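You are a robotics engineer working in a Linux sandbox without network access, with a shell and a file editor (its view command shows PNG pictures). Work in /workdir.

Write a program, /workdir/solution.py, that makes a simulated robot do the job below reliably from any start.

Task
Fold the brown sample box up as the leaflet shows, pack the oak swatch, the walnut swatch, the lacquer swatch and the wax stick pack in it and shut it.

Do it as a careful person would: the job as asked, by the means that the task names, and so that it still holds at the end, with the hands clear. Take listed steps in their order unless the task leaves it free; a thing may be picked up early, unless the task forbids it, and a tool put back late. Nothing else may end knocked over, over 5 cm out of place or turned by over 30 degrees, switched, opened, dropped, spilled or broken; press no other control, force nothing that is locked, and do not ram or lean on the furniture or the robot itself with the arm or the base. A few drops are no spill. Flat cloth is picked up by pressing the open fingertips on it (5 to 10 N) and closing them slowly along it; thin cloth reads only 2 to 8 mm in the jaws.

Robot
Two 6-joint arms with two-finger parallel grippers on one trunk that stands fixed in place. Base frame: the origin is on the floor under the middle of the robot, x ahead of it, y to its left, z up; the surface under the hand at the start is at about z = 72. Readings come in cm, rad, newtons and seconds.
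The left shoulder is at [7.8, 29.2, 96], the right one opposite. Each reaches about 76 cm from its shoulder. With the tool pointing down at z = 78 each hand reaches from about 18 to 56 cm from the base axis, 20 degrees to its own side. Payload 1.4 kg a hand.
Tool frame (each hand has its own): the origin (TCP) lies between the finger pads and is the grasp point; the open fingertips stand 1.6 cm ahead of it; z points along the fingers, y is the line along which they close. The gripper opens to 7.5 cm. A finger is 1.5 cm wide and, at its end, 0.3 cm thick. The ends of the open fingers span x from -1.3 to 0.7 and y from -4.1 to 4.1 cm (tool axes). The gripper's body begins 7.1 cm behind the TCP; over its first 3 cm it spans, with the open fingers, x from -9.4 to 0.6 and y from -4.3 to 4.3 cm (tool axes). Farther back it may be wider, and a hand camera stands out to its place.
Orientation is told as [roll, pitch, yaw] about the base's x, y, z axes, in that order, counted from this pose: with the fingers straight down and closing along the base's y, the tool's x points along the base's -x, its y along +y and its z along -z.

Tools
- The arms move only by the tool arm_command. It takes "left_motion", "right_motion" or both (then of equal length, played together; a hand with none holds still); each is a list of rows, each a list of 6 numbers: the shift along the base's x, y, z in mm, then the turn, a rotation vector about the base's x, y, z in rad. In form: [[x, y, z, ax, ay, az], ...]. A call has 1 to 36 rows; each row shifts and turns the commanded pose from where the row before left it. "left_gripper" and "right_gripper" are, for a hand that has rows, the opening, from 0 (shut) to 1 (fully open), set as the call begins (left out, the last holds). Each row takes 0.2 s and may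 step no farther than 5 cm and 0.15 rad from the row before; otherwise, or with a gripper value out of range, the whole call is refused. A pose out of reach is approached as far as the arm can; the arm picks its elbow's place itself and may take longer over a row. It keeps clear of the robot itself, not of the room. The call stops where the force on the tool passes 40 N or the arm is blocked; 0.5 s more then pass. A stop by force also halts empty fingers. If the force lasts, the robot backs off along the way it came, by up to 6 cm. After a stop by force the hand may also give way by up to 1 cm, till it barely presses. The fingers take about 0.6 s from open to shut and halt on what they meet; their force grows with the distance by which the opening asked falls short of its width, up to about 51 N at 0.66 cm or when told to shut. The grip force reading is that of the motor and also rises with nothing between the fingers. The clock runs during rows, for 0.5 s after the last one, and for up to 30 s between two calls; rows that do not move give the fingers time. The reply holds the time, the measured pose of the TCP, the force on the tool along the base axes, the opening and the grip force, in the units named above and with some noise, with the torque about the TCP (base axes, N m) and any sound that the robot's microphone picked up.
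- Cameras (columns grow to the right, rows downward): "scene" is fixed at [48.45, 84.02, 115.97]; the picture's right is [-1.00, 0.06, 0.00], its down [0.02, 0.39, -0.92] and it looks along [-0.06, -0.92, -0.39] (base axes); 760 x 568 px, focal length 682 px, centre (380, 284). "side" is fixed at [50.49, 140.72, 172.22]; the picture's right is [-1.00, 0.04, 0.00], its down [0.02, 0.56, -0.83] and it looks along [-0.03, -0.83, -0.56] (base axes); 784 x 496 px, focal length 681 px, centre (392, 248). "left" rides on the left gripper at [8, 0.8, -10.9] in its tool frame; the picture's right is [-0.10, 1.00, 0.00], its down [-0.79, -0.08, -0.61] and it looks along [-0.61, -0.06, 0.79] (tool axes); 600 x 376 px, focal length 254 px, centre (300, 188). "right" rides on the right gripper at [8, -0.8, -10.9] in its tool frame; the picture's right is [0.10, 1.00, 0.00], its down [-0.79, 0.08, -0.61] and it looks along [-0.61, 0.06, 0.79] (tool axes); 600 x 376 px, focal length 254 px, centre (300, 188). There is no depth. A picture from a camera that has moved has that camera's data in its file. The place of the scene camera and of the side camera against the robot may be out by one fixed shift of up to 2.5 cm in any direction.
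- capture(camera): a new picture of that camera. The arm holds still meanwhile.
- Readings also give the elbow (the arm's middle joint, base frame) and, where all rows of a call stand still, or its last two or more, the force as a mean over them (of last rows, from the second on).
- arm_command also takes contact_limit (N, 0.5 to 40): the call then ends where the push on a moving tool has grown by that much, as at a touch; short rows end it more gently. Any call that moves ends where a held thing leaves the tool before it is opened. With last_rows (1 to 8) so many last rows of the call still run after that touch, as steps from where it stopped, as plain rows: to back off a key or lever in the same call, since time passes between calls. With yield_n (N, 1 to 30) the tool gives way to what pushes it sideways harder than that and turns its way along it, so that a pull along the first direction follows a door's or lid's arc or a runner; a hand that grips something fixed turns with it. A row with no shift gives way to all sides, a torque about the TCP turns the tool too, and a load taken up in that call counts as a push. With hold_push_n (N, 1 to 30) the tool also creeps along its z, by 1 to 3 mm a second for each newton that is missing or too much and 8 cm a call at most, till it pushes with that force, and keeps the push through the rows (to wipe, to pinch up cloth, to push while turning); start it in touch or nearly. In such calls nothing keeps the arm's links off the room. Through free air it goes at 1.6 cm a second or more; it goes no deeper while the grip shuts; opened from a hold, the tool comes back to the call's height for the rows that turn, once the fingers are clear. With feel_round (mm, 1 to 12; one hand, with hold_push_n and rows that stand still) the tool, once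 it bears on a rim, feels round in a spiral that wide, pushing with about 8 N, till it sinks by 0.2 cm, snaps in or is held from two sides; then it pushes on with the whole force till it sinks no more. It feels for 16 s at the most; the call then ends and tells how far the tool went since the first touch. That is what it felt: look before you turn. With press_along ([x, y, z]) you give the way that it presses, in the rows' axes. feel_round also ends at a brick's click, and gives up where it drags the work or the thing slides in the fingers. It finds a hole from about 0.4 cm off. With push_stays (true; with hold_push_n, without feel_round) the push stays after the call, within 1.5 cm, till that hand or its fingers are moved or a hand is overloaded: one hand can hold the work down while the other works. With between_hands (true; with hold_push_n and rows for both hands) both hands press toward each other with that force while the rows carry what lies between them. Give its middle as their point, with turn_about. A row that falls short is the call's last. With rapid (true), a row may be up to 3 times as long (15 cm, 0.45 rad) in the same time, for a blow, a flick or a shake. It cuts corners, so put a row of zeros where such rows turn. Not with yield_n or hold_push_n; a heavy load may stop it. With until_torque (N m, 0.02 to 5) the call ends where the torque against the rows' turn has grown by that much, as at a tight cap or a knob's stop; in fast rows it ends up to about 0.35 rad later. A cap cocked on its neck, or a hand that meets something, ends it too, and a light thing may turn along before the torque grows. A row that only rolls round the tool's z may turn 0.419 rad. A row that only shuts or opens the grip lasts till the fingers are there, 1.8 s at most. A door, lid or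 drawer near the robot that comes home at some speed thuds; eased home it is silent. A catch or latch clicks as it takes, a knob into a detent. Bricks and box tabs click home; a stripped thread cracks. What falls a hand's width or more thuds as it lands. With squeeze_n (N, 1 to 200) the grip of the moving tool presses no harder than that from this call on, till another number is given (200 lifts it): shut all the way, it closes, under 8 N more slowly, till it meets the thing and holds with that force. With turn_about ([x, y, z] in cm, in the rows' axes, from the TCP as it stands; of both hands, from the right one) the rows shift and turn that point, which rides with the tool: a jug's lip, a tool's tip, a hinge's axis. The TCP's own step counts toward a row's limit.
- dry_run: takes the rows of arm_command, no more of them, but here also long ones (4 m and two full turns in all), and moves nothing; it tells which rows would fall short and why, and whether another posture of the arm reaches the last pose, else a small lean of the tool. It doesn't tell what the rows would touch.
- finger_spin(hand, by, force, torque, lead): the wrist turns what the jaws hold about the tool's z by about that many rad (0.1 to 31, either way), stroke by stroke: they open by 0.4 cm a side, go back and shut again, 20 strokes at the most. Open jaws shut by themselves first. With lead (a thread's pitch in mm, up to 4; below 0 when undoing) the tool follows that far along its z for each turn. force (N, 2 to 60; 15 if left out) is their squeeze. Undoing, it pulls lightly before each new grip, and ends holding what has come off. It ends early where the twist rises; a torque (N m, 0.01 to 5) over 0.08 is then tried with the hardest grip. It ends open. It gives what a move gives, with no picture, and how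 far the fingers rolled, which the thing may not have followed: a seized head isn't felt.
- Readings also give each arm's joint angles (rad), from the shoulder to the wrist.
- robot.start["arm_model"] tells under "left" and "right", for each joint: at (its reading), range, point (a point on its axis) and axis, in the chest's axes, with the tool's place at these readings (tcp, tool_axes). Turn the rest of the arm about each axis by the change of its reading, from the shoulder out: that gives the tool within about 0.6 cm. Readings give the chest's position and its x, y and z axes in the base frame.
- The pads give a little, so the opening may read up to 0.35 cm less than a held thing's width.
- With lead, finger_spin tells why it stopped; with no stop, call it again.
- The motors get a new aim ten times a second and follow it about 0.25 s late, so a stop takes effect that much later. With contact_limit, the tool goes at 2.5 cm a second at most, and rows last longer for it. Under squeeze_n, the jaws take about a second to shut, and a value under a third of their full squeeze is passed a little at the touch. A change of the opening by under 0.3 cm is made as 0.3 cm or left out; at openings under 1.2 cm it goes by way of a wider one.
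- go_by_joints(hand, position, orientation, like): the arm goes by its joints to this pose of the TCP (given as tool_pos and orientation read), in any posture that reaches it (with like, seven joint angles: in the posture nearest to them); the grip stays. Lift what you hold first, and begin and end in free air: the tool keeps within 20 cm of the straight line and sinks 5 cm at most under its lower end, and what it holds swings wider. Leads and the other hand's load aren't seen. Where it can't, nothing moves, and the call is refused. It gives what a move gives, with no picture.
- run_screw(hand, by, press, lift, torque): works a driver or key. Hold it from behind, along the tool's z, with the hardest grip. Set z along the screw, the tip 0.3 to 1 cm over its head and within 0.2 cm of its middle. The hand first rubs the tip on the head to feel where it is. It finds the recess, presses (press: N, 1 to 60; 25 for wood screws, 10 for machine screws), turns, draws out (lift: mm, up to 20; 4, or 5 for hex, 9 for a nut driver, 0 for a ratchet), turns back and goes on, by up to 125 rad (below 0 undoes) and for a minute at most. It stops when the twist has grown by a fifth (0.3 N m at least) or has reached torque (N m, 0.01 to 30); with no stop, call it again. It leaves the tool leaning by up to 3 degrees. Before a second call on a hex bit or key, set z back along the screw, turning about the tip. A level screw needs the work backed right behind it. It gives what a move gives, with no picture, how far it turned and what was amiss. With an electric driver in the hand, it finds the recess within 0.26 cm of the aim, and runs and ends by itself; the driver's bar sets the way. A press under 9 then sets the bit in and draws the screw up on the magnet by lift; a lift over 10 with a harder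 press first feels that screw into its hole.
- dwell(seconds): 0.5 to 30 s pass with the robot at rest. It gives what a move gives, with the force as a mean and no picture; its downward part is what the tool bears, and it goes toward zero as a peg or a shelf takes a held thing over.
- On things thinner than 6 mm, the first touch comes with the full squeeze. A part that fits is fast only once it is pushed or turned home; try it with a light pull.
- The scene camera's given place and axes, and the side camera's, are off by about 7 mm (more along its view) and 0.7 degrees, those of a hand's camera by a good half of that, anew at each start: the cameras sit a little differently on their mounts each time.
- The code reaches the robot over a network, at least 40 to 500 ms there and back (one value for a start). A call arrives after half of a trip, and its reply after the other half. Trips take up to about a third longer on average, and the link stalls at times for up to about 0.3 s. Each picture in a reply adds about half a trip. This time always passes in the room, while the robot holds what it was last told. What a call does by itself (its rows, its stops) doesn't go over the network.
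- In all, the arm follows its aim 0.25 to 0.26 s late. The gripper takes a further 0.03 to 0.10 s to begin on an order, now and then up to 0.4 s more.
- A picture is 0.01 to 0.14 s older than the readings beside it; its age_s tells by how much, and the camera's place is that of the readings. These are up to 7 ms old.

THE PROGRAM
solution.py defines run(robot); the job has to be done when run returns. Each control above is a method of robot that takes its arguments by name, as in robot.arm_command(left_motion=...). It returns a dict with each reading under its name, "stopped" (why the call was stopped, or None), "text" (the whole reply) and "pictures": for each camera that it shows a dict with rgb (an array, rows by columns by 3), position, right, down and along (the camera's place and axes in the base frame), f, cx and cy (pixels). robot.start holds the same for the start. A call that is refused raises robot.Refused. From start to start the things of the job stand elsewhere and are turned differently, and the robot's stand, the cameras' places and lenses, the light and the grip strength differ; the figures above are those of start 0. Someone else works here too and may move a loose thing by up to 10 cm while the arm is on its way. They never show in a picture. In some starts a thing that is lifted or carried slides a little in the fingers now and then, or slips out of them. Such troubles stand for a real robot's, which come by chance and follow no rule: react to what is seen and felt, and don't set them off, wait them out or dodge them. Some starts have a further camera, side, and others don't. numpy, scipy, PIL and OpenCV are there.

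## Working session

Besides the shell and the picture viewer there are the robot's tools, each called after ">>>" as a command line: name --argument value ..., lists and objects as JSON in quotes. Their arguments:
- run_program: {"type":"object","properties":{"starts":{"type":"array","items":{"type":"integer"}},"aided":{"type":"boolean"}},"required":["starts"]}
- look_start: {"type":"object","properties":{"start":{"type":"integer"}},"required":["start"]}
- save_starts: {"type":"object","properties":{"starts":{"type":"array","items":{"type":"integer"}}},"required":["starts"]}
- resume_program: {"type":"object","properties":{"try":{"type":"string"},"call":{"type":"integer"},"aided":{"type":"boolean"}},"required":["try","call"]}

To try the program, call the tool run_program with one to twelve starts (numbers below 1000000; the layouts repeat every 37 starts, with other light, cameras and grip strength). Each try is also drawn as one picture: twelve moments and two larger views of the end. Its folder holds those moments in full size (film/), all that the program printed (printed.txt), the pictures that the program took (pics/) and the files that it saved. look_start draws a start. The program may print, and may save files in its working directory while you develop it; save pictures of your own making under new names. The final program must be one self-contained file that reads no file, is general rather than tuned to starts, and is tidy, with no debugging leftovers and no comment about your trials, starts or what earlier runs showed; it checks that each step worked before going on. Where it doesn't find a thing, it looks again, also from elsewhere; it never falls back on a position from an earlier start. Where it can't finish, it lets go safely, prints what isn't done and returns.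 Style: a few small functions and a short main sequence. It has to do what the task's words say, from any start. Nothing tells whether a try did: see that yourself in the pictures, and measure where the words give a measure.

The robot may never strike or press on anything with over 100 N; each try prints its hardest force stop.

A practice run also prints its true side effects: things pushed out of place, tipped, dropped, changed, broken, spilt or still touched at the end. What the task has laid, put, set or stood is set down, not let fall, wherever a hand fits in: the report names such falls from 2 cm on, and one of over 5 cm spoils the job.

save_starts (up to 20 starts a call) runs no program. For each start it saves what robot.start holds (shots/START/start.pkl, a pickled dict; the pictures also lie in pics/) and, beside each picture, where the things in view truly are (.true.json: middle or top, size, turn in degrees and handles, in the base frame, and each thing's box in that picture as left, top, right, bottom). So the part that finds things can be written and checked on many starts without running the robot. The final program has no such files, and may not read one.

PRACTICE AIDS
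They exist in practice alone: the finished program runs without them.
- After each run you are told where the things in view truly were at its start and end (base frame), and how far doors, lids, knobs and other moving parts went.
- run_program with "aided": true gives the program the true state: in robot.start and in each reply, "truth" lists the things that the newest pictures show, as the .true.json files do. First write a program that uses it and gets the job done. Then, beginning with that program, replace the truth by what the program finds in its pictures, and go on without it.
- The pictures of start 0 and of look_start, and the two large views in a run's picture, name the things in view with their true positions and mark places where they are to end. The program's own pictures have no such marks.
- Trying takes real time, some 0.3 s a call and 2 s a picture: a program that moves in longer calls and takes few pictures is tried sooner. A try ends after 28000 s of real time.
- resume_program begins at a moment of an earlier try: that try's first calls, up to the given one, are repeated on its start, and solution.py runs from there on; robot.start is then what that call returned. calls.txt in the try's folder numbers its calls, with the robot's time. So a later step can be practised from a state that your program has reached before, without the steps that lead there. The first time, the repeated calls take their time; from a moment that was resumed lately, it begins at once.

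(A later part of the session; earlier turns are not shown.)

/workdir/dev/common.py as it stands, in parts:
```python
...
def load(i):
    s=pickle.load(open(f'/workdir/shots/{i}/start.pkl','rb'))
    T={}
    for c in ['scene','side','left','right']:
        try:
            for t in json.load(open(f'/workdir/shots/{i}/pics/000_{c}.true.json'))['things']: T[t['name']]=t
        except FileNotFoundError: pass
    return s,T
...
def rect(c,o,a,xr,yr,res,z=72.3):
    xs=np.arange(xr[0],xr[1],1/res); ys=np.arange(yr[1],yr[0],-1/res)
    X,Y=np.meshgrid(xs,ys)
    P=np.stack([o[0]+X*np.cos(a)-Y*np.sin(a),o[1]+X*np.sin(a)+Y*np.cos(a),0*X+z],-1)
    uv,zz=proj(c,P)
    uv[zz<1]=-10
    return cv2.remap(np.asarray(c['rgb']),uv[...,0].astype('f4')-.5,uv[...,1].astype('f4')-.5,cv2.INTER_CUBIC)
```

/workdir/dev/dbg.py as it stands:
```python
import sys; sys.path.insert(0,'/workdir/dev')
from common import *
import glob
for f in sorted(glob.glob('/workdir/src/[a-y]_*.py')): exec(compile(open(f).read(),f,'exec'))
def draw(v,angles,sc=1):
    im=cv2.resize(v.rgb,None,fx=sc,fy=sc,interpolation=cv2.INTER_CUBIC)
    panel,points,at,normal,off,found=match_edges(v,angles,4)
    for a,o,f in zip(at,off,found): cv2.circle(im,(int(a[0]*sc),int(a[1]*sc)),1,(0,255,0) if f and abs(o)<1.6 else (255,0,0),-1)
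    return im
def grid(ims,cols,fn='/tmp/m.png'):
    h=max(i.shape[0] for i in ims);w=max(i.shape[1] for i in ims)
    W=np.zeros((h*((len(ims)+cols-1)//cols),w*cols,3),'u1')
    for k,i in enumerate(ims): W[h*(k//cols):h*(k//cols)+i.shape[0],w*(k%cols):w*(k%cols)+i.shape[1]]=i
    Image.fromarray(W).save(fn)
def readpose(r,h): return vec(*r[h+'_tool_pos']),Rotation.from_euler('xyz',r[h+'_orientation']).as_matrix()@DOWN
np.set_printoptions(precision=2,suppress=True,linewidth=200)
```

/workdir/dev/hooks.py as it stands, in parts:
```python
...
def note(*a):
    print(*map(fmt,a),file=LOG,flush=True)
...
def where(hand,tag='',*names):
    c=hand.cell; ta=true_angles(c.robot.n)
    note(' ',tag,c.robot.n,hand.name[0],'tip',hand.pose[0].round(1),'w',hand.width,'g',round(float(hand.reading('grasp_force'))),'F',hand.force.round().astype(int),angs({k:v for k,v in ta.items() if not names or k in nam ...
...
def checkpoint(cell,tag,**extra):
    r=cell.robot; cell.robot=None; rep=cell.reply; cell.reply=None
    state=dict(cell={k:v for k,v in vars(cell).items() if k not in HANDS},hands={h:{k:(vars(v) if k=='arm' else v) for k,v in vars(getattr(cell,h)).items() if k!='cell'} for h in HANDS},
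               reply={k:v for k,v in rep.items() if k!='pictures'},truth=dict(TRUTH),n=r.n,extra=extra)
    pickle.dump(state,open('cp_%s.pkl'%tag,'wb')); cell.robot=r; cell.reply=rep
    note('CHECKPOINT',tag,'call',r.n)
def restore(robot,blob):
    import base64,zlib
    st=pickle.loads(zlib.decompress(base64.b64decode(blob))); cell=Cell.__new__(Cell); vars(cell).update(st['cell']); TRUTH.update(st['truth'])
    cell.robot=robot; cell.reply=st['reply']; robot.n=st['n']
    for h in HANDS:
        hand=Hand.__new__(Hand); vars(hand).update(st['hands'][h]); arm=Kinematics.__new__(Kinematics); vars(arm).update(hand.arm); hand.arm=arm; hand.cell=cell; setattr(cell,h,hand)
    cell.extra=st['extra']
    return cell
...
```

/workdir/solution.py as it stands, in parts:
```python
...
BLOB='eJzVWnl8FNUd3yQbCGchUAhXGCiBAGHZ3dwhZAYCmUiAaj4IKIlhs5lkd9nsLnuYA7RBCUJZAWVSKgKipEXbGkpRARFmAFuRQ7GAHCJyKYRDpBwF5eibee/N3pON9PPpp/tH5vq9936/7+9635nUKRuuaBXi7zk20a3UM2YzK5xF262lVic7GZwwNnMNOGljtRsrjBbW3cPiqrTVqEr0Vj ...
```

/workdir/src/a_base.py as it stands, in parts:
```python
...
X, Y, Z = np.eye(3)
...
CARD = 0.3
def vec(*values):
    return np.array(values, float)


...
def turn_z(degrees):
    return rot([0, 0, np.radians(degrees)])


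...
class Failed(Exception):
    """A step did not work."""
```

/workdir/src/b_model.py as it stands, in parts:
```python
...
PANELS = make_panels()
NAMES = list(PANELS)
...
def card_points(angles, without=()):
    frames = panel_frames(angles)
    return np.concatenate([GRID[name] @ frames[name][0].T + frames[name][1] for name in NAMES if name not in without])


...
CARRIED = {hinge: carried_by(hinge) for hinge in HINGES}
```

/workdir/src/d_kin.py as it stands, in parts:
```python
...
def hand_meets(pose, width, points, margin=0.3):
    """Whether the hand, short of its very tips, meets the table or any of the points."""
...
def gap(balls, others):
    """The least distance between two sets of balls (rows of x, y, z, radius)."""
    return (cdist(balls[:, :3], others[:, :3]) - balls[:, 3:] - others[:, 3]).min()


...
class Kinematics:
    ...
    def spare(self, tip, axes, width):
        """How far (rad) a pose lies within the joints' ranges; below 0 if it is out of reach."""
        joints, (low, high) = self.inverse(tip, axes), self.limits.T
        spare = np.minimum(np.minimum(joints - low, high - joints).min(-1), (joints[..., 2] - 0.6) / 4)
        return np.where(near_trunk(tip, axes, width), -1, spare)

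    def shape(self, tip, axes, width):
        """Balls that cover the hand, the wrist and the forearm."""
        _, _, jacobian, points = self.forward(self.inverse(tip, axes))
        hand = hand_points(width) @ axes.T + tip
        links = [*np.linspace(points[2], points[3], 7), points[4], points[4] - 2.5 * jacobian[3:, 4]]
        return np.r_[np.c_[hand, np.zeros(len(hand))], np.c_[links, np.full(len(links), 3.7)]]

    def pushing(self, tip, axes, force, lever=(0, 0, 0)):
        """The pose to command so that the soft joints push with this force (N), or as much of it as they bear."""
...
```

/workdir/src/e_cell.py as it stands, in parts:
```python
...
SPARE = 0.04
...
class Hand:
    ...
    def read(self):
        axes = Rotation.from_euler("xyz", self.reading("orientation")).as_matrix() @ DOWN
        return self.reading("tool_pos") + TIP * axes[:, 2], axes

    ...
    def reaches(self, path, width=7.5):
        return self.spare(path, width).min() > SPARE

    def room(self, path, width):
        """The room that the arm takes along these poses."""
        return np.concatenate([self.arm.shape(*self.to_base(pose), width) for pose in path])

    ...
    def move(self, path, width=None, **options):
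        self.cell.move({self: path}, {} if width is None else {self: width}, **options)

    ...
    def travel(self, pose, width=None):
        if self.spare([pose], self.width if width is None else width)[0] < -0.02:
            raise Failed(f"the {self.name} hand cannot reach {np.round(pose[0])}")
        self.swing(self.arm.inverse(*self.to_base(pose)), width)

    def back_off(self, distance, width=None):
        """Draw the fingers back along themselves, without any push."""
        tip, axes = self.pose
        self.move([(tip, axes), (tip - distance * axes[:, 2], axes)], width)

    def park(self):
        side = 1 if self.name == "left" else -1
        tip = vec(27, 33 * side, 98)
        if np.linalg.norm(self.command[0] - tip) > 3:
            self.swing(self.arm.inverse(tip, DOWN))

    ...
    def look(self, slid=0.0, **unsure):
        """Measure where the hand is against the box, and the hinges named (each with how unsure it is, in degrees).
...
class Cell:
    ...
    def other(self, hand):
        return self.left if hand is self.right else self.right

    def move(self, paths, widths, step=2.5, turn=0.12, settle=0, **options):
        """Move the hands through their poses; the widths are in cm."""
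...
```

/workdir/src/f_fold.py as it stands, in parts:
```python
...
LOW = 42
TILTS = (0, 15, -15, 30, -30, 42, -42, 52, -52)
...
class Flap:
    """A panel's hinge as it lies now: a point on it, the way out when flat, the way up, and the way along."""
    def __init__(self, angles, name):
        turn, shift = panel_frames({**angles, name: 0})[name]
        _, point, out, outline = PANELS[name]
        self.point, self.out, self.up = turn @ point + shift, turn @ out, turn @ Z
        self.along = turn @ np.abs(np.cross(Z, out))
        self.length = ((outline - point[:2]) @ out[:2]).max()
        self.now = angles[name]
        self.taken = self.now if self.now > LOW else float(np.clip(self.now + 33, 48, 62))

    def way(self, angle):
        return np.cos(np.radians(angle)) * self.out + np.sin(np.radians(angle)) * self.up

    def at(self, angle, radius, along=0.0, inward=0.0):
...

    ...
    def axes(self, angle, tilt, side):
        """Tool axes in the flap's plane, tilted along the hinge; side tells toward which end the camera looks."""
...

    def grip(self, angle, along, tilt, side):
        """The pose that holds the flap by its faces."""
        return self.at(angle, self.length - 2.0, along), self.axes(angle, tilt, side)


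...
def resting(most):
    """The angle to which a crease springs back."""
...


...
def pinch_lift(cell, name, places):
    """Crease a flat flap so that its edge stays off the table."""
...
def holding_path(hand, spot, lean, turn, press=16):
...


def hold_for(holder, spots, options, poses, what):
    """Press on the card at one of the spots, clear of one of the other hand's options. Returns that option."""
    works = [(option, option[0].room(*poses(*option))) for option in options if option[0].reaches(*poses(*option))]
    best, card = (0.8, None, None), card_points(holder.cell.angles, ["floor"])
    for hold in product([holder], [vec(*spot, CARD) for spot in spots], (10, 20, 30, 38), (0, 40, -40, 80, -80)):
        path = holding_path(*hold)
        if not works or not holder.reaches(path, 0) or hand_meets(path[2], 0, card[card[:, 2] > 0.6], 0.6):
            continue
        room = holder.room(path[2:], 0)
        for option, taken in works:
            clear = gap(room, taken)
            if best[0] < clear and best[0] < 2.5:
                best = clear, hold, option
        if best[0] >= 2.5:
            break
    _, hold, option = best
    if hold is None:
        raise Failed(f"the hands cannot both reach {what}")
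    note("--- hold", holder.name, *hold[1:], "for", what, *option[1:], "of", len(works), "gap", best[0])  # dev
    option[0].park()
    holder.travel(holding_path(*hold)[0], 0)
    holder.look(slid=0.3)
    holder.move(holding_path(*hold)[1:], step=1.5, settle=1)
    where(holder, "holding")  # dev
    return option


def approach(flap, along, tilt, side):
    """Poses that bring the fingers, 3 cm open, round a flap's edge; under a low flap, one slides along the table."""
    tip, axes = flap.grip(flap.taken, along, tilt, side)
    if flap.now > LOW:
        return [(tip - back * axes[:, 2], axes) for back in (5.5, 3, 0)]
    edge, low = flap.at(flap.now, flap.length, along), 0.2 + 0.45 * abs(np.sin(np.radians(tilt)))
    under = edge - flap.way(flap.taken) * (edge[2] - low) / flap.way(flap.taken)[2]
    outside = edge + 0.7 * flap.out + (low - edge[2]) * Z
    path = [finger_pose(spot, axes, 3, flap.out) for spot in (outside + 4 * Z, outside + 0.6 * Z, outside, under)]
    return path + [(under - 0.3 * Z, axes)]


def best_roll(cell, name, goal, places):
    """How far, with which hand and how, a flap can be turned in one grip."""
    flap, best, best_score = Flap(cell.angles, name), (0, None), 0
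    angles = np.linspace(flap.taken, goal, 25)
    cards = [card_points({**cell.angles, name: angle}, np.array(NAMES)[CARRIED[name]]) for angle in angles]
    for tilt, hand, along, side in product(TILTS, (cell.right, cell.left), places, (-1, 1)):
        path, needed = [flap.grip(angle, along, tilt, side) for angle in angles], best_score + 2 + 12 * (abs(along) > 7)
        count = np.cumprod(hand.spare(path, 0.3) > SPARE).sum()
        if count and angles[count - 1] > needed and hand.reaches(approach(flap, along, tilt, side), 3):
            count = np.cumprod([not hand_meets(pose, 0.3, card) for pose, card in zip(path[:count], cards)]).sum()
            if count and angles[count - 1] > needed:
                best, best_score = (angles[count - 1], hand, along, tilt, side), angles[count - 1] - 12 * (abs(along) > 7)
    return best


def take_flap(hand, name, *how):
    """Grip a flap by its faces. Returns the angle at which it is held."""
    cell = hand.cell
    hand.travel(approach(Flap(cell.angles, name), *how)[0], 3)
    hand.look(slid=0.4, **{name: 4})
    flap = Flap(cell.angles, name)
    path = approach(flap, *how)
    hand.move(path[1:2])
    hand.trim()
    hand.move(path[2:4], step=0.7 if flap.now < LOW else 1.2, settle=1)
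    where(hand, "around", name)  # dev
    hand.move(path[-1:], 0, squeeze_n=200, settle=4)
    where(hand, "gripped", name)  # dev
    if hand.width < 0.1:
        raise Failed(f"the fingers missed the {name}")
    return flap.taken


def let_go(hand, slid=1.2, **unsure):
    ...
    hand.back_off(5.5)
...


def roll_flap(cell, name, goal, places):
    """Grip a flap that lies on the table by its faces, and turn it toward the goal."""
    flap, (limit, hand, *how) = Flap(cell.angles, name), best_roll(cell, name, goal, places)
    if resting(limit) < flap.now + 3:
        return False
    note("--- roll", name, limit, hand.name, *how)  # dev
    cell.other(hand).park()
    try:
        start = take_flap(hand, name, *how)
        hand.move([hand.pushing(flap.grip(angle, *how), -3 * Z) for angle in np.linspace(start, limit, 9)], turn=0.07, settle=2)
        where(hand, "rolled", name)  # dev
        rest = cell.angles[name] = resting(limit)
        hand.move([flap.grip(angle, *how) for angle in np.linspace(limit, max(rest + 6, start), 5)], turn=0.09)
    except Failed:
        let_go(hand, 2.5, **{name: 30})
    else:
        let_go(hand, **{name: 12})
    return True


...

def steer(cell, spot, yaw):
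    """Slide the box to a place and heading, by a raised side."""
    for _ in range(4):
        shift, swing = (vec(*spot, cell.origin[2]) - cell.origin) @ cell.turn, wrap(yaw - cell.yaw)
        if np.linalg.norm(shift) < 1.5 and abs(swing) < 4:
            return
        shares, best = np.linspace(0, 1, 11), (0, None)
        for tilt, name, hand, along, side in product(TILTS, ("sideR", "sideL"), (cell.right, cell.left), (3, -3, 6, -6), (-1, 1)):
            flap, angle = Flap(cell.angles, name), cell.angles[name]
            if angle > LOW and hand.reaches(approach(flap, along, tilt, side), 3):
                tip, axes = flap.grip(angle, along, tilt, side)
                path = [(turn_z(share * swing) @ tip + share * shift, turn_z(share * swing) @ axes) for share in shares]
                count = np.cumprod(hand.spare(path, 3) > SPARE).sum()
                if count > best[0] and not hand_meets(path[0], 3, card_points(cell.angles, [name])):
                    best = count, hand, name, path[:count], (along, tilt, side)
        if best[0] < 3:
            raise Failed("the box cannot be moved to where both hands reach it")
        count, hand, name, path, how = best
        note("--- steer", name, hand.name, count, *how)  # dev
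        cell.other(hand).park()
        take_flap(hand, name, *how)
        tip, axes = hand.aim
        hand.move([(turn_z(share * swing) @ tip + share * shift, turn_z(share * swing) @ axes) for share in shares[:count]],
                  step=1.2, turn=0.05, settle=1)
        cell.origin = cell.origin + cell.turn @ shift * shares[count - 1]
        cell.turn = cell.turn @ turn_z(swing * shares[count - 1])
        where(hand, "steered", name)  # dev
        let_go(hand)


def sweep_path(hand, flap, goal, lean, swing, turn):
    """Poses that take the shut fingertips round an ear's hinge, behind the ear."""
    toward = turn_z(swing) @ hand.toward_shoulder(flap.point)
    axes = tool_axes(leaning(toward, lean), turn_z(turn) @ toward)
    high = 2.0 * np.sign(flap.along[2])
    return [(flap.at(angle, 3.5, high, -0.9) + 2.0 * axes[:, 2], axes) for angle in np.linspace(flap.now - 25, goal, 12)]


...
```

>>> resume_program --try "028_start17" --call 68 --aided true

```text
start 17: the program ran to its end; ended at 349 s after 127 calls; force stops 0; side effects: none; picture: runs/030_start17/film.png
truly, at the start (base frame, cm): brown sample box middle [38.3, -12.4, 72.1], turned -134.0 degrees; oak swatch middle [55.4, 20.8, 72.9], turned 96.0 degrees; brown sample box inside top [38.4, -12.6, 72.3], turned -134.0 degrees; walnut swatch middle [44.4, 15.7, 72.9], turned 167.0 degrees; lacquer swatch middle [75.2, 20.5, 72.9], turned 99.0 degrees; wax stick pack middle [66.4, 8.3, 72.9], turned 107.0 degrees; brown sample box front wall middle [31.1, -5.4, 72.1], turned to -0.0 degrees (shut 90.0, open 0.0); brown sample box wall top middle [29.2, -3.6, 72.1], turned to -0.0 degrees (shut 90.0, open 0.0); brown sample box right front ear middle [23.3,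 -13.2, 72.1], turned to -0.0 degrees (shut 90.0, open 0.0); brown sample box right side middle [30.6, -20.3, 72.1], turned to 0.0 degrees (shut 90.0, open 0.0); brown sample box inner wall middle [27.3, -1.7, 72.1], turned to 0.0 degrees (shut 90.0, open 0.0); brown sample box left front ear middle [38.6, 2.6, 72.1], turned to -0.0 degrees (shut 90.0, open 0.0); brown sample box left side middle [46.0, -4.5, 72.1], turned to 0.0 degrees (shut 90.0, open 0.0); brown sample box back wall middle [45.5, -19.4, 72.1], turned to -0.0 degrees (shut 90.0, open 0.0); brown sample box right back ear middle [37.8, -27.3, 72.1], turned to 0.0 degrees (shut 90.0, open 0.0); brown sample box left back ear middle [53.1, -11.5, 72.1], turned to 0.0 degrees (shut 90.0, open 0.0)
truly, at the end (base frame, cm): brown sample box middle [37.9, -15.1, 72.2], turned -161.0 degrees; oak swatch middle [55.4, 20.8, 72.9], turned 96.0 degrees; brown sample box inside top [38.0, -15.3, 72.3], turned -161.0 degrees; walnut swatch middle [44.4, 15.7, 72.9], turned 167.0 degrees; lacquer swatch middle [75.2, 20.5, 72.9], turned 99.0 degrees; wax stick pack middle [66.4, 8.3, 72.9], turned 107.0 degrees; brown sample box right back ear middle [34.3, -24.1, 74.9], turned to 89.8 degrees (shut 90.0, open 0.0); brown sample box left front ear middle [41.6, -4.7, 75.2], turned to 64.3 degrees (shut 90.0, open 0.0); brown sample box back wall middle [41.3, -24.6, 72.2], turned to 0.0 degrees (shut 90.0, open 0.0); brown sample box right side middle [29.4, -18.1, 74.5], turned to 80.6 degrees (shut 90.0, open 0.0); brown sample box wall top middle [33.7, -3.1, 72.2], turned to 0.1 degrees (shut 90.0, open 0.0); brown sample box front wall middle [34.6, -5.6, 72.2], turned to 0.6 degrees (shut 90.0, open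 0.0); brown sample box inner wall middle [32.9, -0.6, 72.2], turned to 0.4 degrees (shut 90.0, open 0.0); brown sample box left back ear middle [50.0, -21.4, 74.4], turned to 2.7 degrees (shut 90.0, open 0.0); brown sample box left side middle [46.8, -12.0, 74.4], turned to 72.0 degrees (shut 90.0, open 0.0); brown sample box lid middle [44.4, -33.5, 72.2], turned to -0.0 degrees (shut 90.0, open 0.0)
truly, parts that move: brown sample box front wall turns from 90 (shut) to 0 (open) degrees: -0 at the start, -0 to 1.1 on the way, 0.6 at the end; brown sample box wall top turns from 90 (shut) to 0 (open) degrees: -0 at the start, -0 to 0.1 on the way, 0.1 at the end; brown sample box right front ear turns from 90 (shut) to 0 (open) degrees: -0 at the start, -0 to 32.1 on the way, 18 at the end; brown sample box right side turns from 90 (shut) to 0 (open) degrees: 0 at the start, 0 to 92.1 on the way, 80.6 at the end; brown sample box inner wall turns from 90 (shut) to 0 (open) degrees: 0 at the start, 0 to 0.4 on the way, 0.4 at the end; brown sample box left front ear turns from 90 (shut) to 0 (open) degrees: -0 at the start, -18.7 to 127.1 on the way, 64.3 at the end; brown sample box left side turns from 90 (shut) to 0 (open) degrees: 0 at the start, 0 to 145.5 on the way, 72 at the end; brown sample box back wall turns from 90 (shut) to 0 (open) degrees: -0 at the start, -3.5 to 1.1 on the way, 0 at the end
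```

```bash
cd /workdir; dev/log
```

```text
--- pinch sideL right 2 1
look 71 r [146,150] off [0.0,0.1,-0.4] [1.6,1.6,-0.8] boxerr [0.7,0.1] -3.4 sideL 1/0
  shut 77 r tip [-10.4,1.7,-0.4] w 6.04 g 10 F [3,-1,25]  boxerr [0.5,0.1] -3.4
  rolled 78 r tip [-8.8,1.5,1.3] w 4.08 g 0 F [-2,0,13] sideL=14 boxerr [0.7,0.1] -3.4
look 81 r [133,140] off [0.1,0.1,-0.5] [1.6,1.7,-0.8] boxerr [0.8,-0.1] -2.9 sideL 16/14
--- roll sideL 148.62 left -5 -42 -1
look 84 l [191,220] off [-0.5,-0.1,0.1] [-1.6,-3.4,1.3] boxerr [0.3,-0.4] -1.5 sideL 15/14
  around 87 l tip [-12.0,-4.8,1.5] w 3.01 g 0 F [-2,0,0] sideL=14 boxerr [0.3,-0.4] -1.5
  gripped 88 l tip [-12.0,-4.6,2.1] w 0.29 g 53 F [0,-2,4] sideL=25 boxerr [1.0,-0.3] -1.5
STOP 89 stopped in row 27 (left hand): the held thing left the tool; the commanded pose is now the measured one
look 92 l [164,195] off [-0.5,-0.1,0.5] [-1.4,-1.6,1.3] boxerr [0.9,0.1] -3.1 sideL 27/31
--- roll sideL 149.21 left -2 -42 -1
look 94 l [182,202] off [-0.7,0.2,0.3] [-1.6,-3.2,2.1] boxerr [0.4,0.0] -2.6 sideL 26/26
  around 97 l tip [-11.8,-1.9,1.4] w 3.0 g 0 F [-1,0,1] sideL=26 boxerr [0.4,0.0] -2.6
  gripped 98 l tip [-11.9,-0.9,3.3] w 0.23 g 53 F [-1,0,5] sideL=57 boxerr [-0.9,0.8] -4.6
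  rolled 99 l tip [-6.1,-1.0,2.1] w 0.27 g 53 F [1,-1,3] sideL=142 boxerr [0.1,1.5] -1.6
look 103 l [181,209] off [-0.7,0.2,0.6] [-1.4,-2.6,1.9] boxerr [0.5,0.2] -3.5 sideL 70/76
--- roll sideL 153.0 left -5 -30 -1
look 105 l [162,217] off [-0.7,0.2,0.2] [-1.8,-3.0,2.0] boxerr [0.5,0.2] -3.4 sideL 76/76
  around 107 l tip [-9.3,-5.1,2.9] w 3.0 g 0 F [-1,-1,0] sideL=76 boxerr [0.5,0.2] -3.4
  gripped 108 l tip [-9.2,-5.0,3.0] w 0.21 g 53 F [0,-1,0] sideL=75 boxerr [0.3,0.5] -3.4
  rolled 109 l tip [-6.1,-4.1,2.1] w 0.29 g 52 F [-1,-2,6] sideL=145 boxerr [0.9,1.2] -4.4 tilt 1
look 113 l [193,199] off [-0.7,0.2,0.2] [-1.8,-2.4,2.0] boxerr [0.8,0.5] -3.6 sideL 79/81
--- roll sideL 153.0 right 2 0 -1
look 116 r [160,170] off [0.2,0.4,-0.3] [1.0,0.5,-0.5] boxerr [0.3,0.2] -3.2 sideL 82/81
  around 122 r tip [-9.3,2.0,3.4] w 2.98 g 0 F [2,0,1] sideL=81 boxerr [0.3,0.2] -3.2
  gripped 123 r tip [-9.1,2.0,3.2] w 0.2 g 53 F [0,0,1] sideL=80 boxerr [0.2,0.1] -3.2
  rolled 124 r tip [-6.6,2.3,1.7] w 0.32 g 53 F [1,0,5] sideL=146 boxerr [-0.3,0.9] -0.2
look 128 r [160,162] off [0.1,0.4,-0.2] [1.5,1.3,-0.6] boxerr [0.4,0.3] -2.3 sideL 82/84
CHECKPOINT sideL call 128
--- steer sideR right 11 3 0 -1
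look 130 r [108,127] off [0.3,0.3,-0.0] [2.6,0.8,-0.3] boxerr [0.2,0.6] -1.9 sideR 79/80
  around 136 r tip [9.0,3.0,3.1] w 3.0 g 0 F [-1,0,1] sideR=80 boxerr [0.2,0.6] -1.9
  gripped 137 r tip [9.1,3.0,3.0] w 0.2 g 53 F [0,0,1] sideR=80 boxerr [0.1,0.7] -2.9
  steered 138 r tip [8.8,3.0,3.1] w 0.2 g 53 F [1,0,1] sideR=80 boxerr [-0.1,0.9] -2.7
look 141 r [119,145] off [0.3,0.3,-0.2] [1.5,1.0,-0.4] boxerr [-0.1,0.7] -3.0
CHECKPOINT c call 141
--- hold left [-5.0,-6.0,0.3] 10 -40 for bearR 0 0 -50 of 45 gap 3.27
look 144 l [179,204] off [-1.2,-0.0,-0.1] [-1.1,-3.3,2.2] boxerr [0.4,0.7] -2.8
  holding 145 l tip [-4.8,-6.3,0.3] w 0.0 g 40 F [1,-1,16] sideR=80 fearL=-7 sideL=84 bearL=-7 boxerr [0.4,0.7] -2.8
look 147 r [124,152] off [1.0,0.5,-0.0] [2.2,0.4,-0.4] boxerr [0.4,0.7] -2.8 bearR -1/-1
  swept 20 149 r tip [7.8,10.6,2.5] w 0.0 g 40 F [2,1,0] sideR=90 bearR=24 boxerr [0.4,0.7] -2.8
  swept 74 150 r tip [6.1,8.2,2.8] w 0.0 g 41 F [1,1,0] sideR=89 bearR=93 boxerr [0.4,0.7] -2.8
  swept 168 151 r tip [8.4,4.2,2.6] w 0.0 g 40 F [-1,1,-1] sideR=64 bearR=172 boxerr [0.4,0.7] -2.8
look 153 r [129,143] off [0.9,1.0,-0.2] [1.4,0.6,-0.9] boxerr [0.4,0.7] -2.8 bearR 92/90
CHECKPOINT bearR call 154
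--- hold left [5.0,-6.0,0.3] 10 40 for bearL 24 35 -50 of 50 gap 2.63
look 157 l [185,211] off [-0.8,0.0,-0.4] [-2.9,-1.1,2.1] boxerr [0.0,0.9] -3.0
  holding 158 l tip [4.7,-6.4,0.0] w 0.0 g 40 F [0,-1,15] sideR=64 fearL=-7 bearR=90 sideL=84 bearL=-7 boxerr [0.0,0.9] -3.0
look 160 r [90,93] off [-0.3,1.3,-0.3] [1.9,1.2,0.5] boxerr [0.0,0.9] -3.0 bearL -7/-7
  swept 5 162 r tip [-8.7,9.9,2.3] w 0.0 g 41 F [-2,0,0] sideL=98 bearL=16 boxerr [0.0,0.9] -3.0
  swept 36 163 r tip [-7.9,8.9,3.2] w 0.0 g 41 F [-1,2,0] sideL=110 bearL=13 boxerr [0.0,0.9] -4.0 tilt 1
  swept -179 164 r tip [-9.1,4.4,3.6] w 0.0 g 41 F [-1,1,0] sideL=104 bearL=3 boxerr [0.0,0.9] -3.0
look 166 r [106,108] off [0.0,2.3,-0.0] [3.3,0.6,4.5] boxerr [0.5,1.2] -7.0 bearL 2/3
CHECKPOINT bearL call 167
--- hold right [-5.0,6.0,0.3] 10 0 for fearR 34 -35 0 of 4 gap 3.41
look 170 r [142,152] off [-0.1,2.1,-0.3] [2.5,0.3,3.8] boxerr [0.6,1.3] -7.7
  holding 171 r tip [-4.5,6.0,-0.0] w 0.0 g 40 F [0,0,15] sideR=64 fearL=-7 bearR=90 sideL=84 bearL=3 boxerr [0.6,1.3] -7.7
look 173 l [106,110] off [-0.9,-0.9,0.3] [-2.3,-1.8,6.0] boxerr [0.6,1.3] -7.7 fearR 2/0
  swept 13 176 l tip [9.5,-9.4,3.0] w 0.0 g 40 F [1,0,0] fearR=10 sideR=87 boxerr [0.6,1.3] -7.7
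  swept 66 177 l tip [8.6,-8.1,4.0] w 0.0 g 40 F [1,-3,1] fearR=22 sideR=92 boxerr [0.6,1.3] -7.7
  swept -172 178 l tip [10.3,-6.5,3.3] w 0.0 g 40 F [2,-8,3] fearR=32 sideR=92 boxerr [0.7,1.5] -6.7
look 180 l [108,116] off [-1.2,-0.7,0.1] [-2.3,-1.9,5.7] boxerr [0.6,1.4] -7.7 fearR 18/18
CHECKPOINT fearR call 181
--- hold right [0.0,6.0,0.3] 10 0 for fearL 0 0 100 of 40 gap 3.67
look 184 r [161,170] off [0.1,1.9,-0.1] [2.1,1.8,4.0] boxerr [0.6,1.6] -7.4
  holding 185 r tip [0.5,6.1,0.1] w 0.0 g 41 F [1,1,16] fearR=18 sideR=81 bearR=90 sideL=84 bearL=3 boxerr [0.6,1.6] -7.4
look 187 l [29,81] off [-1.5,-0.5,-0.1] [-1.0,-3.9,4.8] boxerr [0.6,1.6] -7.4 fearL -13/-6
  swept 13 190 l tip [-8.0,-11.1,2.0] w 0.0 g 40 F [-2,1,0] fearL=15 sideL=84 boxerr [0.6,1.6] -7.4
  swept 71 191 l tip [-6.2,-8.3,2.9] w 0.0 g 40 F [0,-2,-1] fearL=52 sideL=84 boxerr [0.6,1.6] -7.4
  swept 163 192 l tip [-8.1,-4.4,3.3] w 0.0 g 41 F [0,1,2] fearL=127 sideL=61 boxerr [0.6,1.6] -7.4
look 194 l [95,113] off [-2.1,1.2,-0.1] [-0.5,-2.9,6.4] boxerr [0.6,1.6] -7.4 fearL 65/64
CHECKPOINT fearL call 195
END fearR=18 sideR=81 fearL=64 bearR=90 sideL=72 bearL=3
```

```bash
cd /workdir
cat dev/common.py dev/top.py; python3 - <<'EOF'
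exec(open('/workdir/dev/dbg.py').read())
S,T=load(17); print([k for k in T if 'box' not in k]); print(S.keys())
EOF
```

```text
import json,pickle,glob,numpy as np,cv2
from PIL import Image
def load(i):
    s=pickle.load(open(f'/workdir/shots/{i}/start.pkl','rb'))
    T={}
    for c in ['scene','side','left','right']:
        try:
            for t in json.load(open(f'/workdir/shots/{i}/pics/000_{c}.true.json'))['things']: T[t['name']]=t
        except FileNotFoundError: pass
    return s,T
def proj(c,P):
    d=np.asarray(P,float)-np.array(c['position'])
    z=d@np.array(c['along'])
    return np.stack([c['cx']+c['f']*(d@np.array(c['right']))/z,c['cy']+c['f']*(d@np.array(c['down']))/z],-1),z
def boxframe(T):
    b=T['brown sample box']; a=np.radians(b['yaw'])
    return np.array(b['centre'][:2]),a
def rect(c,o,a,xr,yr,res,z=72.3):
    xs=np.arange(xr[0],xr[1],1/res); ys=np.arange(yr[1],yr[0],-1/res)
    X,Y=np.meshgrid(xs,ys)
    P=np.stack([o[0]+X*np.cos(a)-Y*np.sin(a),o[1]+X*np.sin(a)+Y*np.cos(a),0*X+z],-1)
    uv,zz=proj(c,P)
    uv[zz<1]=-10
    return cv2.remap(np.asarray(c['rgb']),uv[...,0].astype('f4')-.5,uv[...,1].astype('f4')-.5,cv2.INTER_CUBIC)
import sys; sys.path.insert(0,'/workdir/dev')
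from common import *
ims=[]
for i in map(int,sys.argv[1:]):
    s,T=load(i)
    # x up, y left
    res=4
    im=rect(s['pictures']['side'],(0,0),-np.pi/2,(-50,70),(0,110),res,72.0).copy()
    def px(x,y): return (int((-y+50)*res),int((110-x)*res))
    for sy in (30,-30):
        cv2.circle(im,px(6,sy),4,(255,0,0),-1); cv2.circle(im,px(6,sy),55*res,(255,0,0),1)
    for x in range(0,110,10):
        for y in range(-70,50,10): cv2.circle(im,px(x,y),1,(0,0,255) if y else (0,160,0),-1)
    cv2.putText(im,str(i),(5,20),0,.7,(255,255,0),2)
    ims.append(im)
rows=[np.hstack(ims[k:k+4]) for k in range(0,len(ims),4)]
Image.fromarray(np.vstack(rows)).save('/tmp/m.png')
['oak swatch', 'walnut swatch', 'lacquer swatch', 'wax stick pack']
dict_keys(['stopped', 'text', 't', 'left_tool_pos', 'left_orientation', 'left_contact_force', 'left_wrist_torque', 'left_gripper_width', 'left_grasp_force', 'left_joint angles', 'left_elbow', 'right_tool_pos', 'right_orientation', 'right_contact_force', 'right_wrist_torque', 'right_gripper_width', 'right_grasp_force', 'right_joint angles', 'right_elbow', 'chest position', 'chest axes', 'pictures', 'arm_model'])
```

```bash
cd /workdir; cat > dev/top2.py <<'EOF'
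import sys
exec(open('/workdir/dev/dbg.py').read())
poses=eval(sys.argv[1]); ims=[]; res=2.3
for i in map(int,sys.argv[2:]):
    s,T=load(i)
    im=rect(s['pictures']['scene'],(0,0),-np.pi/2,(-40,70),(10,90),res,72.0).copy()
    px=lambda p: np.c_[(-p[:,1]+40)*res,(90-p[:,0])*res].astype(np.int32)
    for (x,y,w),c in zip(poses,((255,0,0),(0,0,255),(0,200,0))):
        m=np.zeros(im.shape[:2],'u1')
        for n in NAMES: cv2.fillPoly(m,[px(PANELS[n][3]@turn_z(w)[:2,:2].T+(x,y))],1)
        cv2.drawContours(im,cv2.findContours(cv2.dilate(m,None),cv2.RETR_EXTERNAL,cv2.CHAIN_APPROX_NONE)[0],-1,c,1)
    cv2.putText(im,str(i),(3,14),0,.5,(255,255,0),2); ims.append(im)
grid(ims,6)
EOF
python3 dev/top2.py "[(38,-14,-154),(37,-10,-180)]" $(seq 0 35)
```

```text
(no output)
```

View /tmp/m.png

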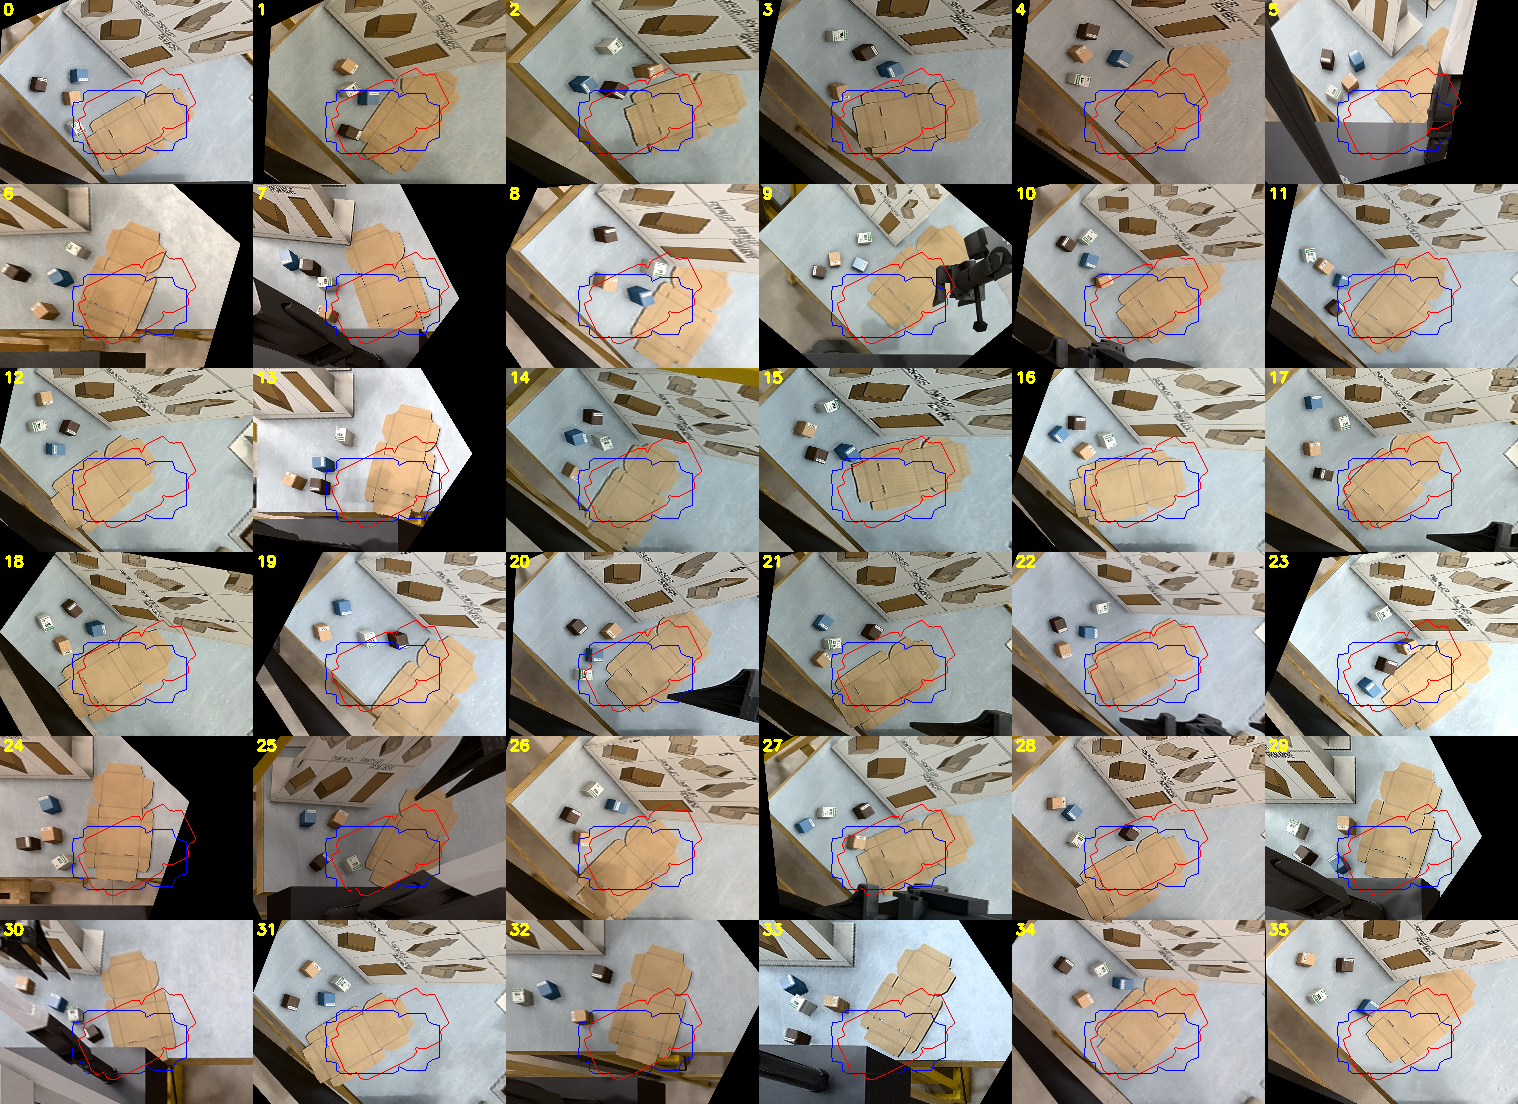

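```bash
cd /workdir; python3 - <<'EOF'
s=open('/workdir/src/f_fold.py').read()
s=s.replace('''        self.now = angles[name]
        self.taken = self.now if self.now > LOW else float(np.clip(self.now + 33, 48, 62))
''','''        self.upright = abs(self.along[2]) > 0.5
        self.along *= np.sign(self.along[2]) if self.upright else 1
        self.now = angles[name]
        self.low = self.now < LOW and not self.upright and self.point[2] < 1
        self.taken = float(np.clip(self.now + 33, 48, 62)) if self.low else self.now
''')
s=s.replace("return self.at(angle, self.length - 2.0, along), self.axes(angle, tilt, side)","return self.at(angle, 0.62 * self.length, along), self.axes(angle, tilt, side)")
s=s.replace("    if flap.now > LOW:\n","    if not flap.low:\n").replace("step=0.7 if flap.now < LOW else 1.2","step=0.7 if flap.low else 1.2")
a=s.index('def hold_for'); b=s.index('def approach')
s=s[:a]+'''def hold_beside(holder, spots, room):
    """A way to press on the card at one of the spots, clear of the room that the other arm takes."""
    card = card_points(holder.cell.angles)
    for spot, lean, turn in product(spots, (10, 22, 34), (0, 40, -40, 80, -80)):
        hold = vec(*spot, CARD), lean, turn
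        path = holding_path(holder, *hold)
        if holder.reaches(path, 0) and gap(holder.room(path[2:], 0), room) > 2 and not hand_meets(path[2], 0, card[card[:, 2] > 0.8], 0.6):
            return hold


def hold_down(holder, hold):
    holder.cell.other(holder).park()
    holder.travel(holding_path(holder, *hold)[0], 0)
    holder.look(slid=0.3)
    holder.move(holding_path(holder, *hold)[1:], step=1.5, settle=1)
    where(holder, "holding", "-")  # dev


'''+s[b:]
a=s.index('def best_roll'); b=s.index('def take_flap')
s=s[:a]+'''def rolls(cell, name, goal, places, tilts):
    """The ways to turn a flap in one grip, the best first: how far, with which hand, and how."""
    flap, found = Flap(cell.angles, name), []
    angles = np.linspace(flap.taken, goal, 25)
    cards = [card_points({**cell.angles, name: angle}, np.array(NAMES)[CARRIED[name]]) for angle in angles]
    for tilt, along, side in product(tilts, places, (-1, 1)):
        path = [flap.grip(angle, along, tilt, side) for angle in angles]
        for hand in (cell.right, cell.left):
            count = np.cumprod(hand.spare(path, 0.3) > SPARE).sum()
            if count and resting(angles[count - 1]) > flap.now + 3 and hand.reaches(approach(flap, along, tilt, side), 3):
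                count = next((k for k in range(count) if hand_meets(path[k], 0.3, cards[k])), count)
                if count and resting(angles[count - 1]) > flap.now + 3:
                    score = angles[count - 1] - 12 * (abs(along) > 7) - 0.5 * tilts.index(tilt)
                    found.append((score, angles[count - 1], hand, (along, tilt, side)))
    return [way[1:] for way in sorted(found, key=lambda way: -way[0])]


'''+s[b:]
a=s.index('def roll_flap'); b=s.index('def steer')
s=s[:a]+'''def roll_flap(cell, name, goal, places, tilts=TILTS, spots=()):
    """Grip a flap by its faces and turn it toward the goal; the other hand holds the box at one of the spots, if any."""
    flap, hold = Flap(cell.angles, name), None
    for limit, hand, how in rolls(cell, name, goal, places, tilts)[:12]:
        if spots:
            path = [flap.grip(angle, *how) for angle in np.linspace(flap.taken, limit, 8)]
            hold = hold_beside(cell.other(hand), spots, hand.room(path + approach(flap, *how)[:1], 3))
        if hold or not spots:
            break
    else:
        return False
    note("--- roll", name, limit, hand.name, *how, *(hold or ()))  # dev
    hold_down(cell.other(hand), hold) if hold else cell.other(hand).park()
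    try:
        start = take_flap(hand, name, *how)
        path = [flap.grip(angle, *how) for angle in np.linspace(start, limit, 9)]
        hand.move(path if hold else [hand.pushing(pose, -3 * Z) for pose in path], turn=0.07, settle=2)
        where(hand, "rolled", name, PANELS[name][0])  # dev
        rest = cell.angles[name] = resting(limit)
        hand.move([flap.grip(angle, *how) for angle in np.linspace(limit, max(rest + 6, start), 5)], turn=0.09)
    except Failed:
        let_go(hand, 2.5, **{name: 30})
    else:
        let_go(hand, 0.3 if hold else 1.2, **{name: 12})
    if hold:
        cell.other(hand).back_off(7)
    return True


def fold_flap(cell, name, places, enough=80):
    """Turn a flap that lies on the table past upright until it stays up by itself."""
    for _ in range(8):
        if cell.angles[name] > enough:
            return
        if cell.angles[name] < 19 or not roll_flap(cell, name, 155, places):
            if cell.angles[name] > 27:
                return
            pinch_lift(cell, name, [along for along in places if abs(along) < 7])
    raise Failed(f"the {name} does not stay up")


def fold_ear(cell, name):
    away = (1 if name[0] == "f" else -1) * Y[:2]
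    spots = [vec(x, 0) + y * away for y in (5, 1, 9) for x in (0, -5, 5)]
    for _ in range(4):
        if cell.angles[name] > 72 or not roll_flap(cell, name, 148, (0.0,), (90, 75, 105, 60, 120), spots):
            return


'''+s[b:]
s=s[:s.index('def sweep_path')]
open('/workdir/src/f_fold.py','w').write(s)
EOF
cat > dev/x5.py <<'EOF'
def job(robot):
    cell=restore(robot,BLOB); L,R=cell.left,cell.right
    for n in ('bearR','bearL','fearL','fearR'):
        fold_ear(cell,n); checkpoint(cell,n)
EOF
dev/go x5.py 17 runs/030_start17/cp_c.pkl
```

```text
--- roll bearR 148.0 right 0.0 90 1 [0.0,-5.0,0.3] 34 40
CHECKPOINT bearR call 155
--- roll bearL 148.0 right 0.0 75 -1 [5.0,-5.0,0.3] 34 -40
CHECKPOINT bearL call 169
--- roll fearL 102.91 left 0.0 60 -1 [0.0,9.0,0.3] 10 0
CHECKPOINT fearL call 182
--- roll fearR 111.12 left 0.0 90 -1 [0.0,9.0,0.3] 10 0
CHECKPOINT fearR call 195
END sideR=80 fearL=-7 sideL=84 bearL=-7

2.5s
```

>>> resume_program --try "030_start17" --call 141 --aided true

```text
start 17: the program ran to its end; ended at 393 s after 72 calls; force stops 0; side effects: none; picture: runs/031_start17/film.png
truly, at the start (base frame, cm): brown sample box middle [38.3, -12.4, 72.1], turned -134.0 degrees; oak swatch middle [55.4, 20.8, 72.9], turned 96.0 degrees; brown sample box inside top [38.4, -12.6, 72.3], turned -134.0 degrees; walnut swatch middle [44.4, 15.7, 72.9], turned 167.0 degrees; lacquer swatch middle [75.2, 20.5, 72.9], turned 99.0 degrees; wax stick pack middle [66.4, 8.3, 72.9], turned 107.0 degrees; brown sample box front wall middle [31.1, -5.4, 72.1], turned to -0.0 degrees (shut 90.0, open 0.0); brown sample box wall top middle [29.2, -3.6, 72.1], turned to -0.0 degrees (shut 90.0, open 0.0); brown sample box right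 front ear middle [23.3, -13.2, 72.1], turned to -0.0 degrees (shut 90.0, open 0.0); brown sample box right side middle [30.6, -20.3, 72.1], turned to 0.0 degrees (shut 90.0, open 0.0); brown sample box inner wall middle [27.3, -1.7, 72.1], turned to 0.0 degrees (shut 90.0, open 0.0); brown sample box left front ear middle [38.6, 2.6, 72.1], turned to -0.0 degrees (shut 90.0, open 0.0); brown sample box left side middle [46.0, -4.5, 72.1], turned to 0.0 degrees (shut 90.0, open 0.0); brown sample box back wall middle [45.5, -19.4, 72.1], turned to -0.0 degrees (shut 90.0, open 0.0); brown sample box right back ear middle [37.8, -27.3, 72.1], turned to 0.0 degrees (shut 90.0, open 0.0); brown sample box left back ear middle [53.1, -11.5, 72.1], turned to 0.0 degrees (shut 90.0, open 0.0)
truly, at the end (base frame, cm): brown sample box middle [38.5, -14.6, 72.2], turned -158.0 degrees; oak swatch middle [55.4, 20.8, 72.9], turned 96.0 degrees; brown sample box inside top [38.5, -14.7, 72.3], turned -158.0 degrees; walnut swatch middle [44.4, 15.7, 72.9], turned 167.0 degrees; lacquer swatch middle [75.2, 20.5, 72.9], turned 99.0 degrees; wax stick pack middle [66.4, 8.3, 72.9], turned 107.0 degrees; brown sample box right back ear middle [35.4, -24.3, 74.9], turned to 77.7 degrees (shut 90.0, open 0.0); brown sample box back wall middle [42.2, -23.9, 72.2], turned to -0.0 degrees (shut 90.0, open 0.0); brown sample box right front ear middle [29.0, -8.8, 74.9], turned to 56.9 degrees (shut 90.0, open 0.0); brown sample box left back ear middle [47.6, -19.4, 75.0], turned to 76.7 degrees (shut 90.0, open 0.0); brown sample box front wall middle [34.7, -5.3, 72.2], turned to -0.0 degrees (shut 90.0, open 0.0); brown sample box right side middle [30.1, -18.0, 74.5], turned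 to 80.6 degrees (shut 90.0, open 0.0); brown sample box wall top middle [33.6, -2.8, 72.1], turned to -0.0 degrees (shut 90.0, open 0.0); brown sample box lid middle [45.8, -32.7, 72.1], turned to 0.0 degrees (shut 90.0, open 0.0); brown sample box inner wall middle [32.6, -0.4, 72.2], turned to 0.3 degrees (shut 90.0, open 0.0); brown sample box left side middle [46.9, -11.1, 74.5], turned to 77.7 degrees (shut 90.0, open 0.0)
truly, parts that move: brown sample box front wall turns from 90 (shut) to 0 (open) degrees: -0 at the start, -0.1 to 0.8 on the way, -0 at the end; brown sample box wall top turns from 90 (shut) to 0 (open) degrees: -0 at the start, -0 to 0.1 on the way, -0 at the end; brown sample box right front ear turns from 90 (shut) to 0 (open) degrees: -0 at the start, -0 to 110.2 on the way, 56.9 at the end; brown sample box right side turns from 90 (shut) to 0 (open) degrees: 0 at the start, 0 to 80.6 on the way, 80.6 at the end; brown sample box inner wall turns from 90 (shut) to 0 (open) degrees: 0 at the start, 0 to 0.4 on the way, 0.3 at the end; brown sample box left front ear turns from 90 (shut) to 0 (open) degrees: -0 at the start, -18.7 to 97.8 on the way, 49.9 at the end; brown sample box left side turns from 90 (shut) to 0 (open) degrees: 0 at the start, 0 to 145.5 on the way, 77.7 at the end; brown sample box back wall turns from 90 (shut) to 0 (open) degrees: -0 at the start, -0.7 to 1.1 on the way, -0 at the end
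```

```bash
cd /workdir; dev/log
```

```text
--- roll bearR 148.0 right 0.0 90 1 [0.0,-5.0,0.3] 34 40
look 144 l [202,262] off [-0.8,0.1,0.2] [-2.4,-2.5,1.9] boxerr [-0.0,0.7] -3.2
  holding 145 l tip [-0.1,-5.7,0.1] w 0.0 g 40 F [-1,-2,17]  boxerr [-0.0,0.7] -3.2
look 147 r [119,131] off [0.5,0.3,0.1] [2.6,0.4,-0.1] boxerr [-0.2,0.7] -2.7 bearR -6/-1
  around 153 r tip [8.9,10.8,2.8] w 3.0 g 0 F [1,0,1]  boxerr [-0.2,0.7] -2.7
  gripped 154 r tip [9.1,10.7,2.7] w 0.21 g 53 F [2,2,2]  boxerr [-0.2,0.7] -2.7
  rolled 156 r tip [6.2,4.5,3.6] w 0.21 g 53 F [-1,0,6] sideR=80 bearR=148 boxerr [-0.2,0.7] -2.7
look 160 r [172,255] off [0.1,0.3,-0.2] [2.3,1.5,-0.1] boxerr [0.2,0.6] -2.6 bearR 78/78
CHECKPOINT bearR call 161
--- roll bearL 148.0 right 0.0 75 -1 [5.0,-5.0,0.3] 34 -40
look 164 l [183,192] off [-0.8,-0.3,0.1] [-2.3,-1.9,1.9] boxerr [0.4,0.9] -2.6
  holding 165 l tip [5.1,-5.8,-0.0] w 0.0 g 40 F [1,-4,18]  boxerr [0.4,0.9] -2.6
look 167 r [122,170] off [-0.4,0.7,-0.2] [2.2,-0.0,0.0] boxerr [0.8,-0.1] -2.5 bearL -4/-7
  around 173 r tip [-9.4,10.8,2.4] w 3.01 g 0 F [0,0,0] bearL=-7 boxerr [0.8,-0.1] -2.5
  gripped 174 r tip [-8.8,10.8,2.5] w 0.2 g 53 F [0,0,1] bearL=-6 boxerr [0.8,-0.1] -2.5
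  rolled 176 r tip [-6.0,3.2,3.1] w 0.23 g 53 F [2,-3,1] sideL=78 bearL=146 boxerr [0.8,0.1] -2.5
look 180 r [151,171] off [-0.1,0.7,-0.3] [2.4,0.1,-0.2] boxerr [0.5,0.2] -2.7 bearL 78/77
CHECKPOINT bearL call 181
--- roll fearL 96.5 left 0.0 60 -1 [0.0,5.0,0.3] 34 0
look 184 r [165,185] off [0.0,0.5,-0.4] [2.9,1.9,0.5] boxerr [0.4,0.5] -1.9
  holding 185 r tip [0.3,5.0,0.2] w 0.0 g 41 F [0,1,17]  boxerr [0.5,0.4] -1.9
look 187 l [186,225] off [-0.8,-0.0,0.2] [-1.6,-3.1,1.8] boxerr [0.2,0.1] -2.0 fearL -11/-6
  around 190 l tip [-9.6,-10.8,2.5] w 3.0 g 0 F [2,-2,0] fearL=-6 boxerr [0.2,0.1] -2.0
  gripped 191 l tip [-9.5,-10.8,2.6] w 0.21 g 53 F [1,-1,2] fearL=-7 boxerr [0.2,0.1] -3.0
  rolled 192 l tip [-5.9,-7.0,3.8] w 0.21 g 53 F [-1,-2,1] sideL=78 fearL=98 boxerr [0.2,0.1] -3.0
look 196 l [94,110] off [-0.9,-0.2,0.2] [-1.8,-2.8,1.6] boxerr [0.4,0.2] -3.2 fearL 48/50
CHECKPOINT fearL call 197
--- roll fearR 111.12 left 0.0 90 -1 [0.0,9.0,0.3] 10 0
look 200 r [122,139] off [0.1,0.5,-0.1] [2.6,1.3,0.5] boxerr [0.3,0.2] -3.3
  holding 201 r tip [0.0,9.0,0.1] w 0.0 g 41 F [0,0,17]  boxerr [0.3,0.2] -3.3
look 203 l [116,127] off [-0.9,-0.7,-1.0] [-2.3,-1.6,1.8] boxerr [0.6,1.0] -3.0 fearR 0/0
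  around 206 l tip [9.1,-10.8,3.1] w 3.01 g 0 F [0,-2,2]  boxerr [0.6,1.0] -3.0
  gripped 207 l tip [9.1,-10.8,2.9] w 0.2 g 53 F [0,1,-1]  boxerr [0.6,1.0] -3.0
  rolled 208 l tip [5.7,-5.5,3.2] w 0.2 g 53 F [0,1,0] sideR=80 fearR=110 boxerr [0.6,1.0] -3.0
look 212 l [132,171] off [-0.8,-0.4,-0.5] [-2.6,-0.0,1.9] boxerr [0.3,0.8] -2.9 fearR 57/57
CHECKPOINT fearR call 213
END sideR=81 bearR=78 fearR=57 sideL=78 bearL=77 fearL=50
```

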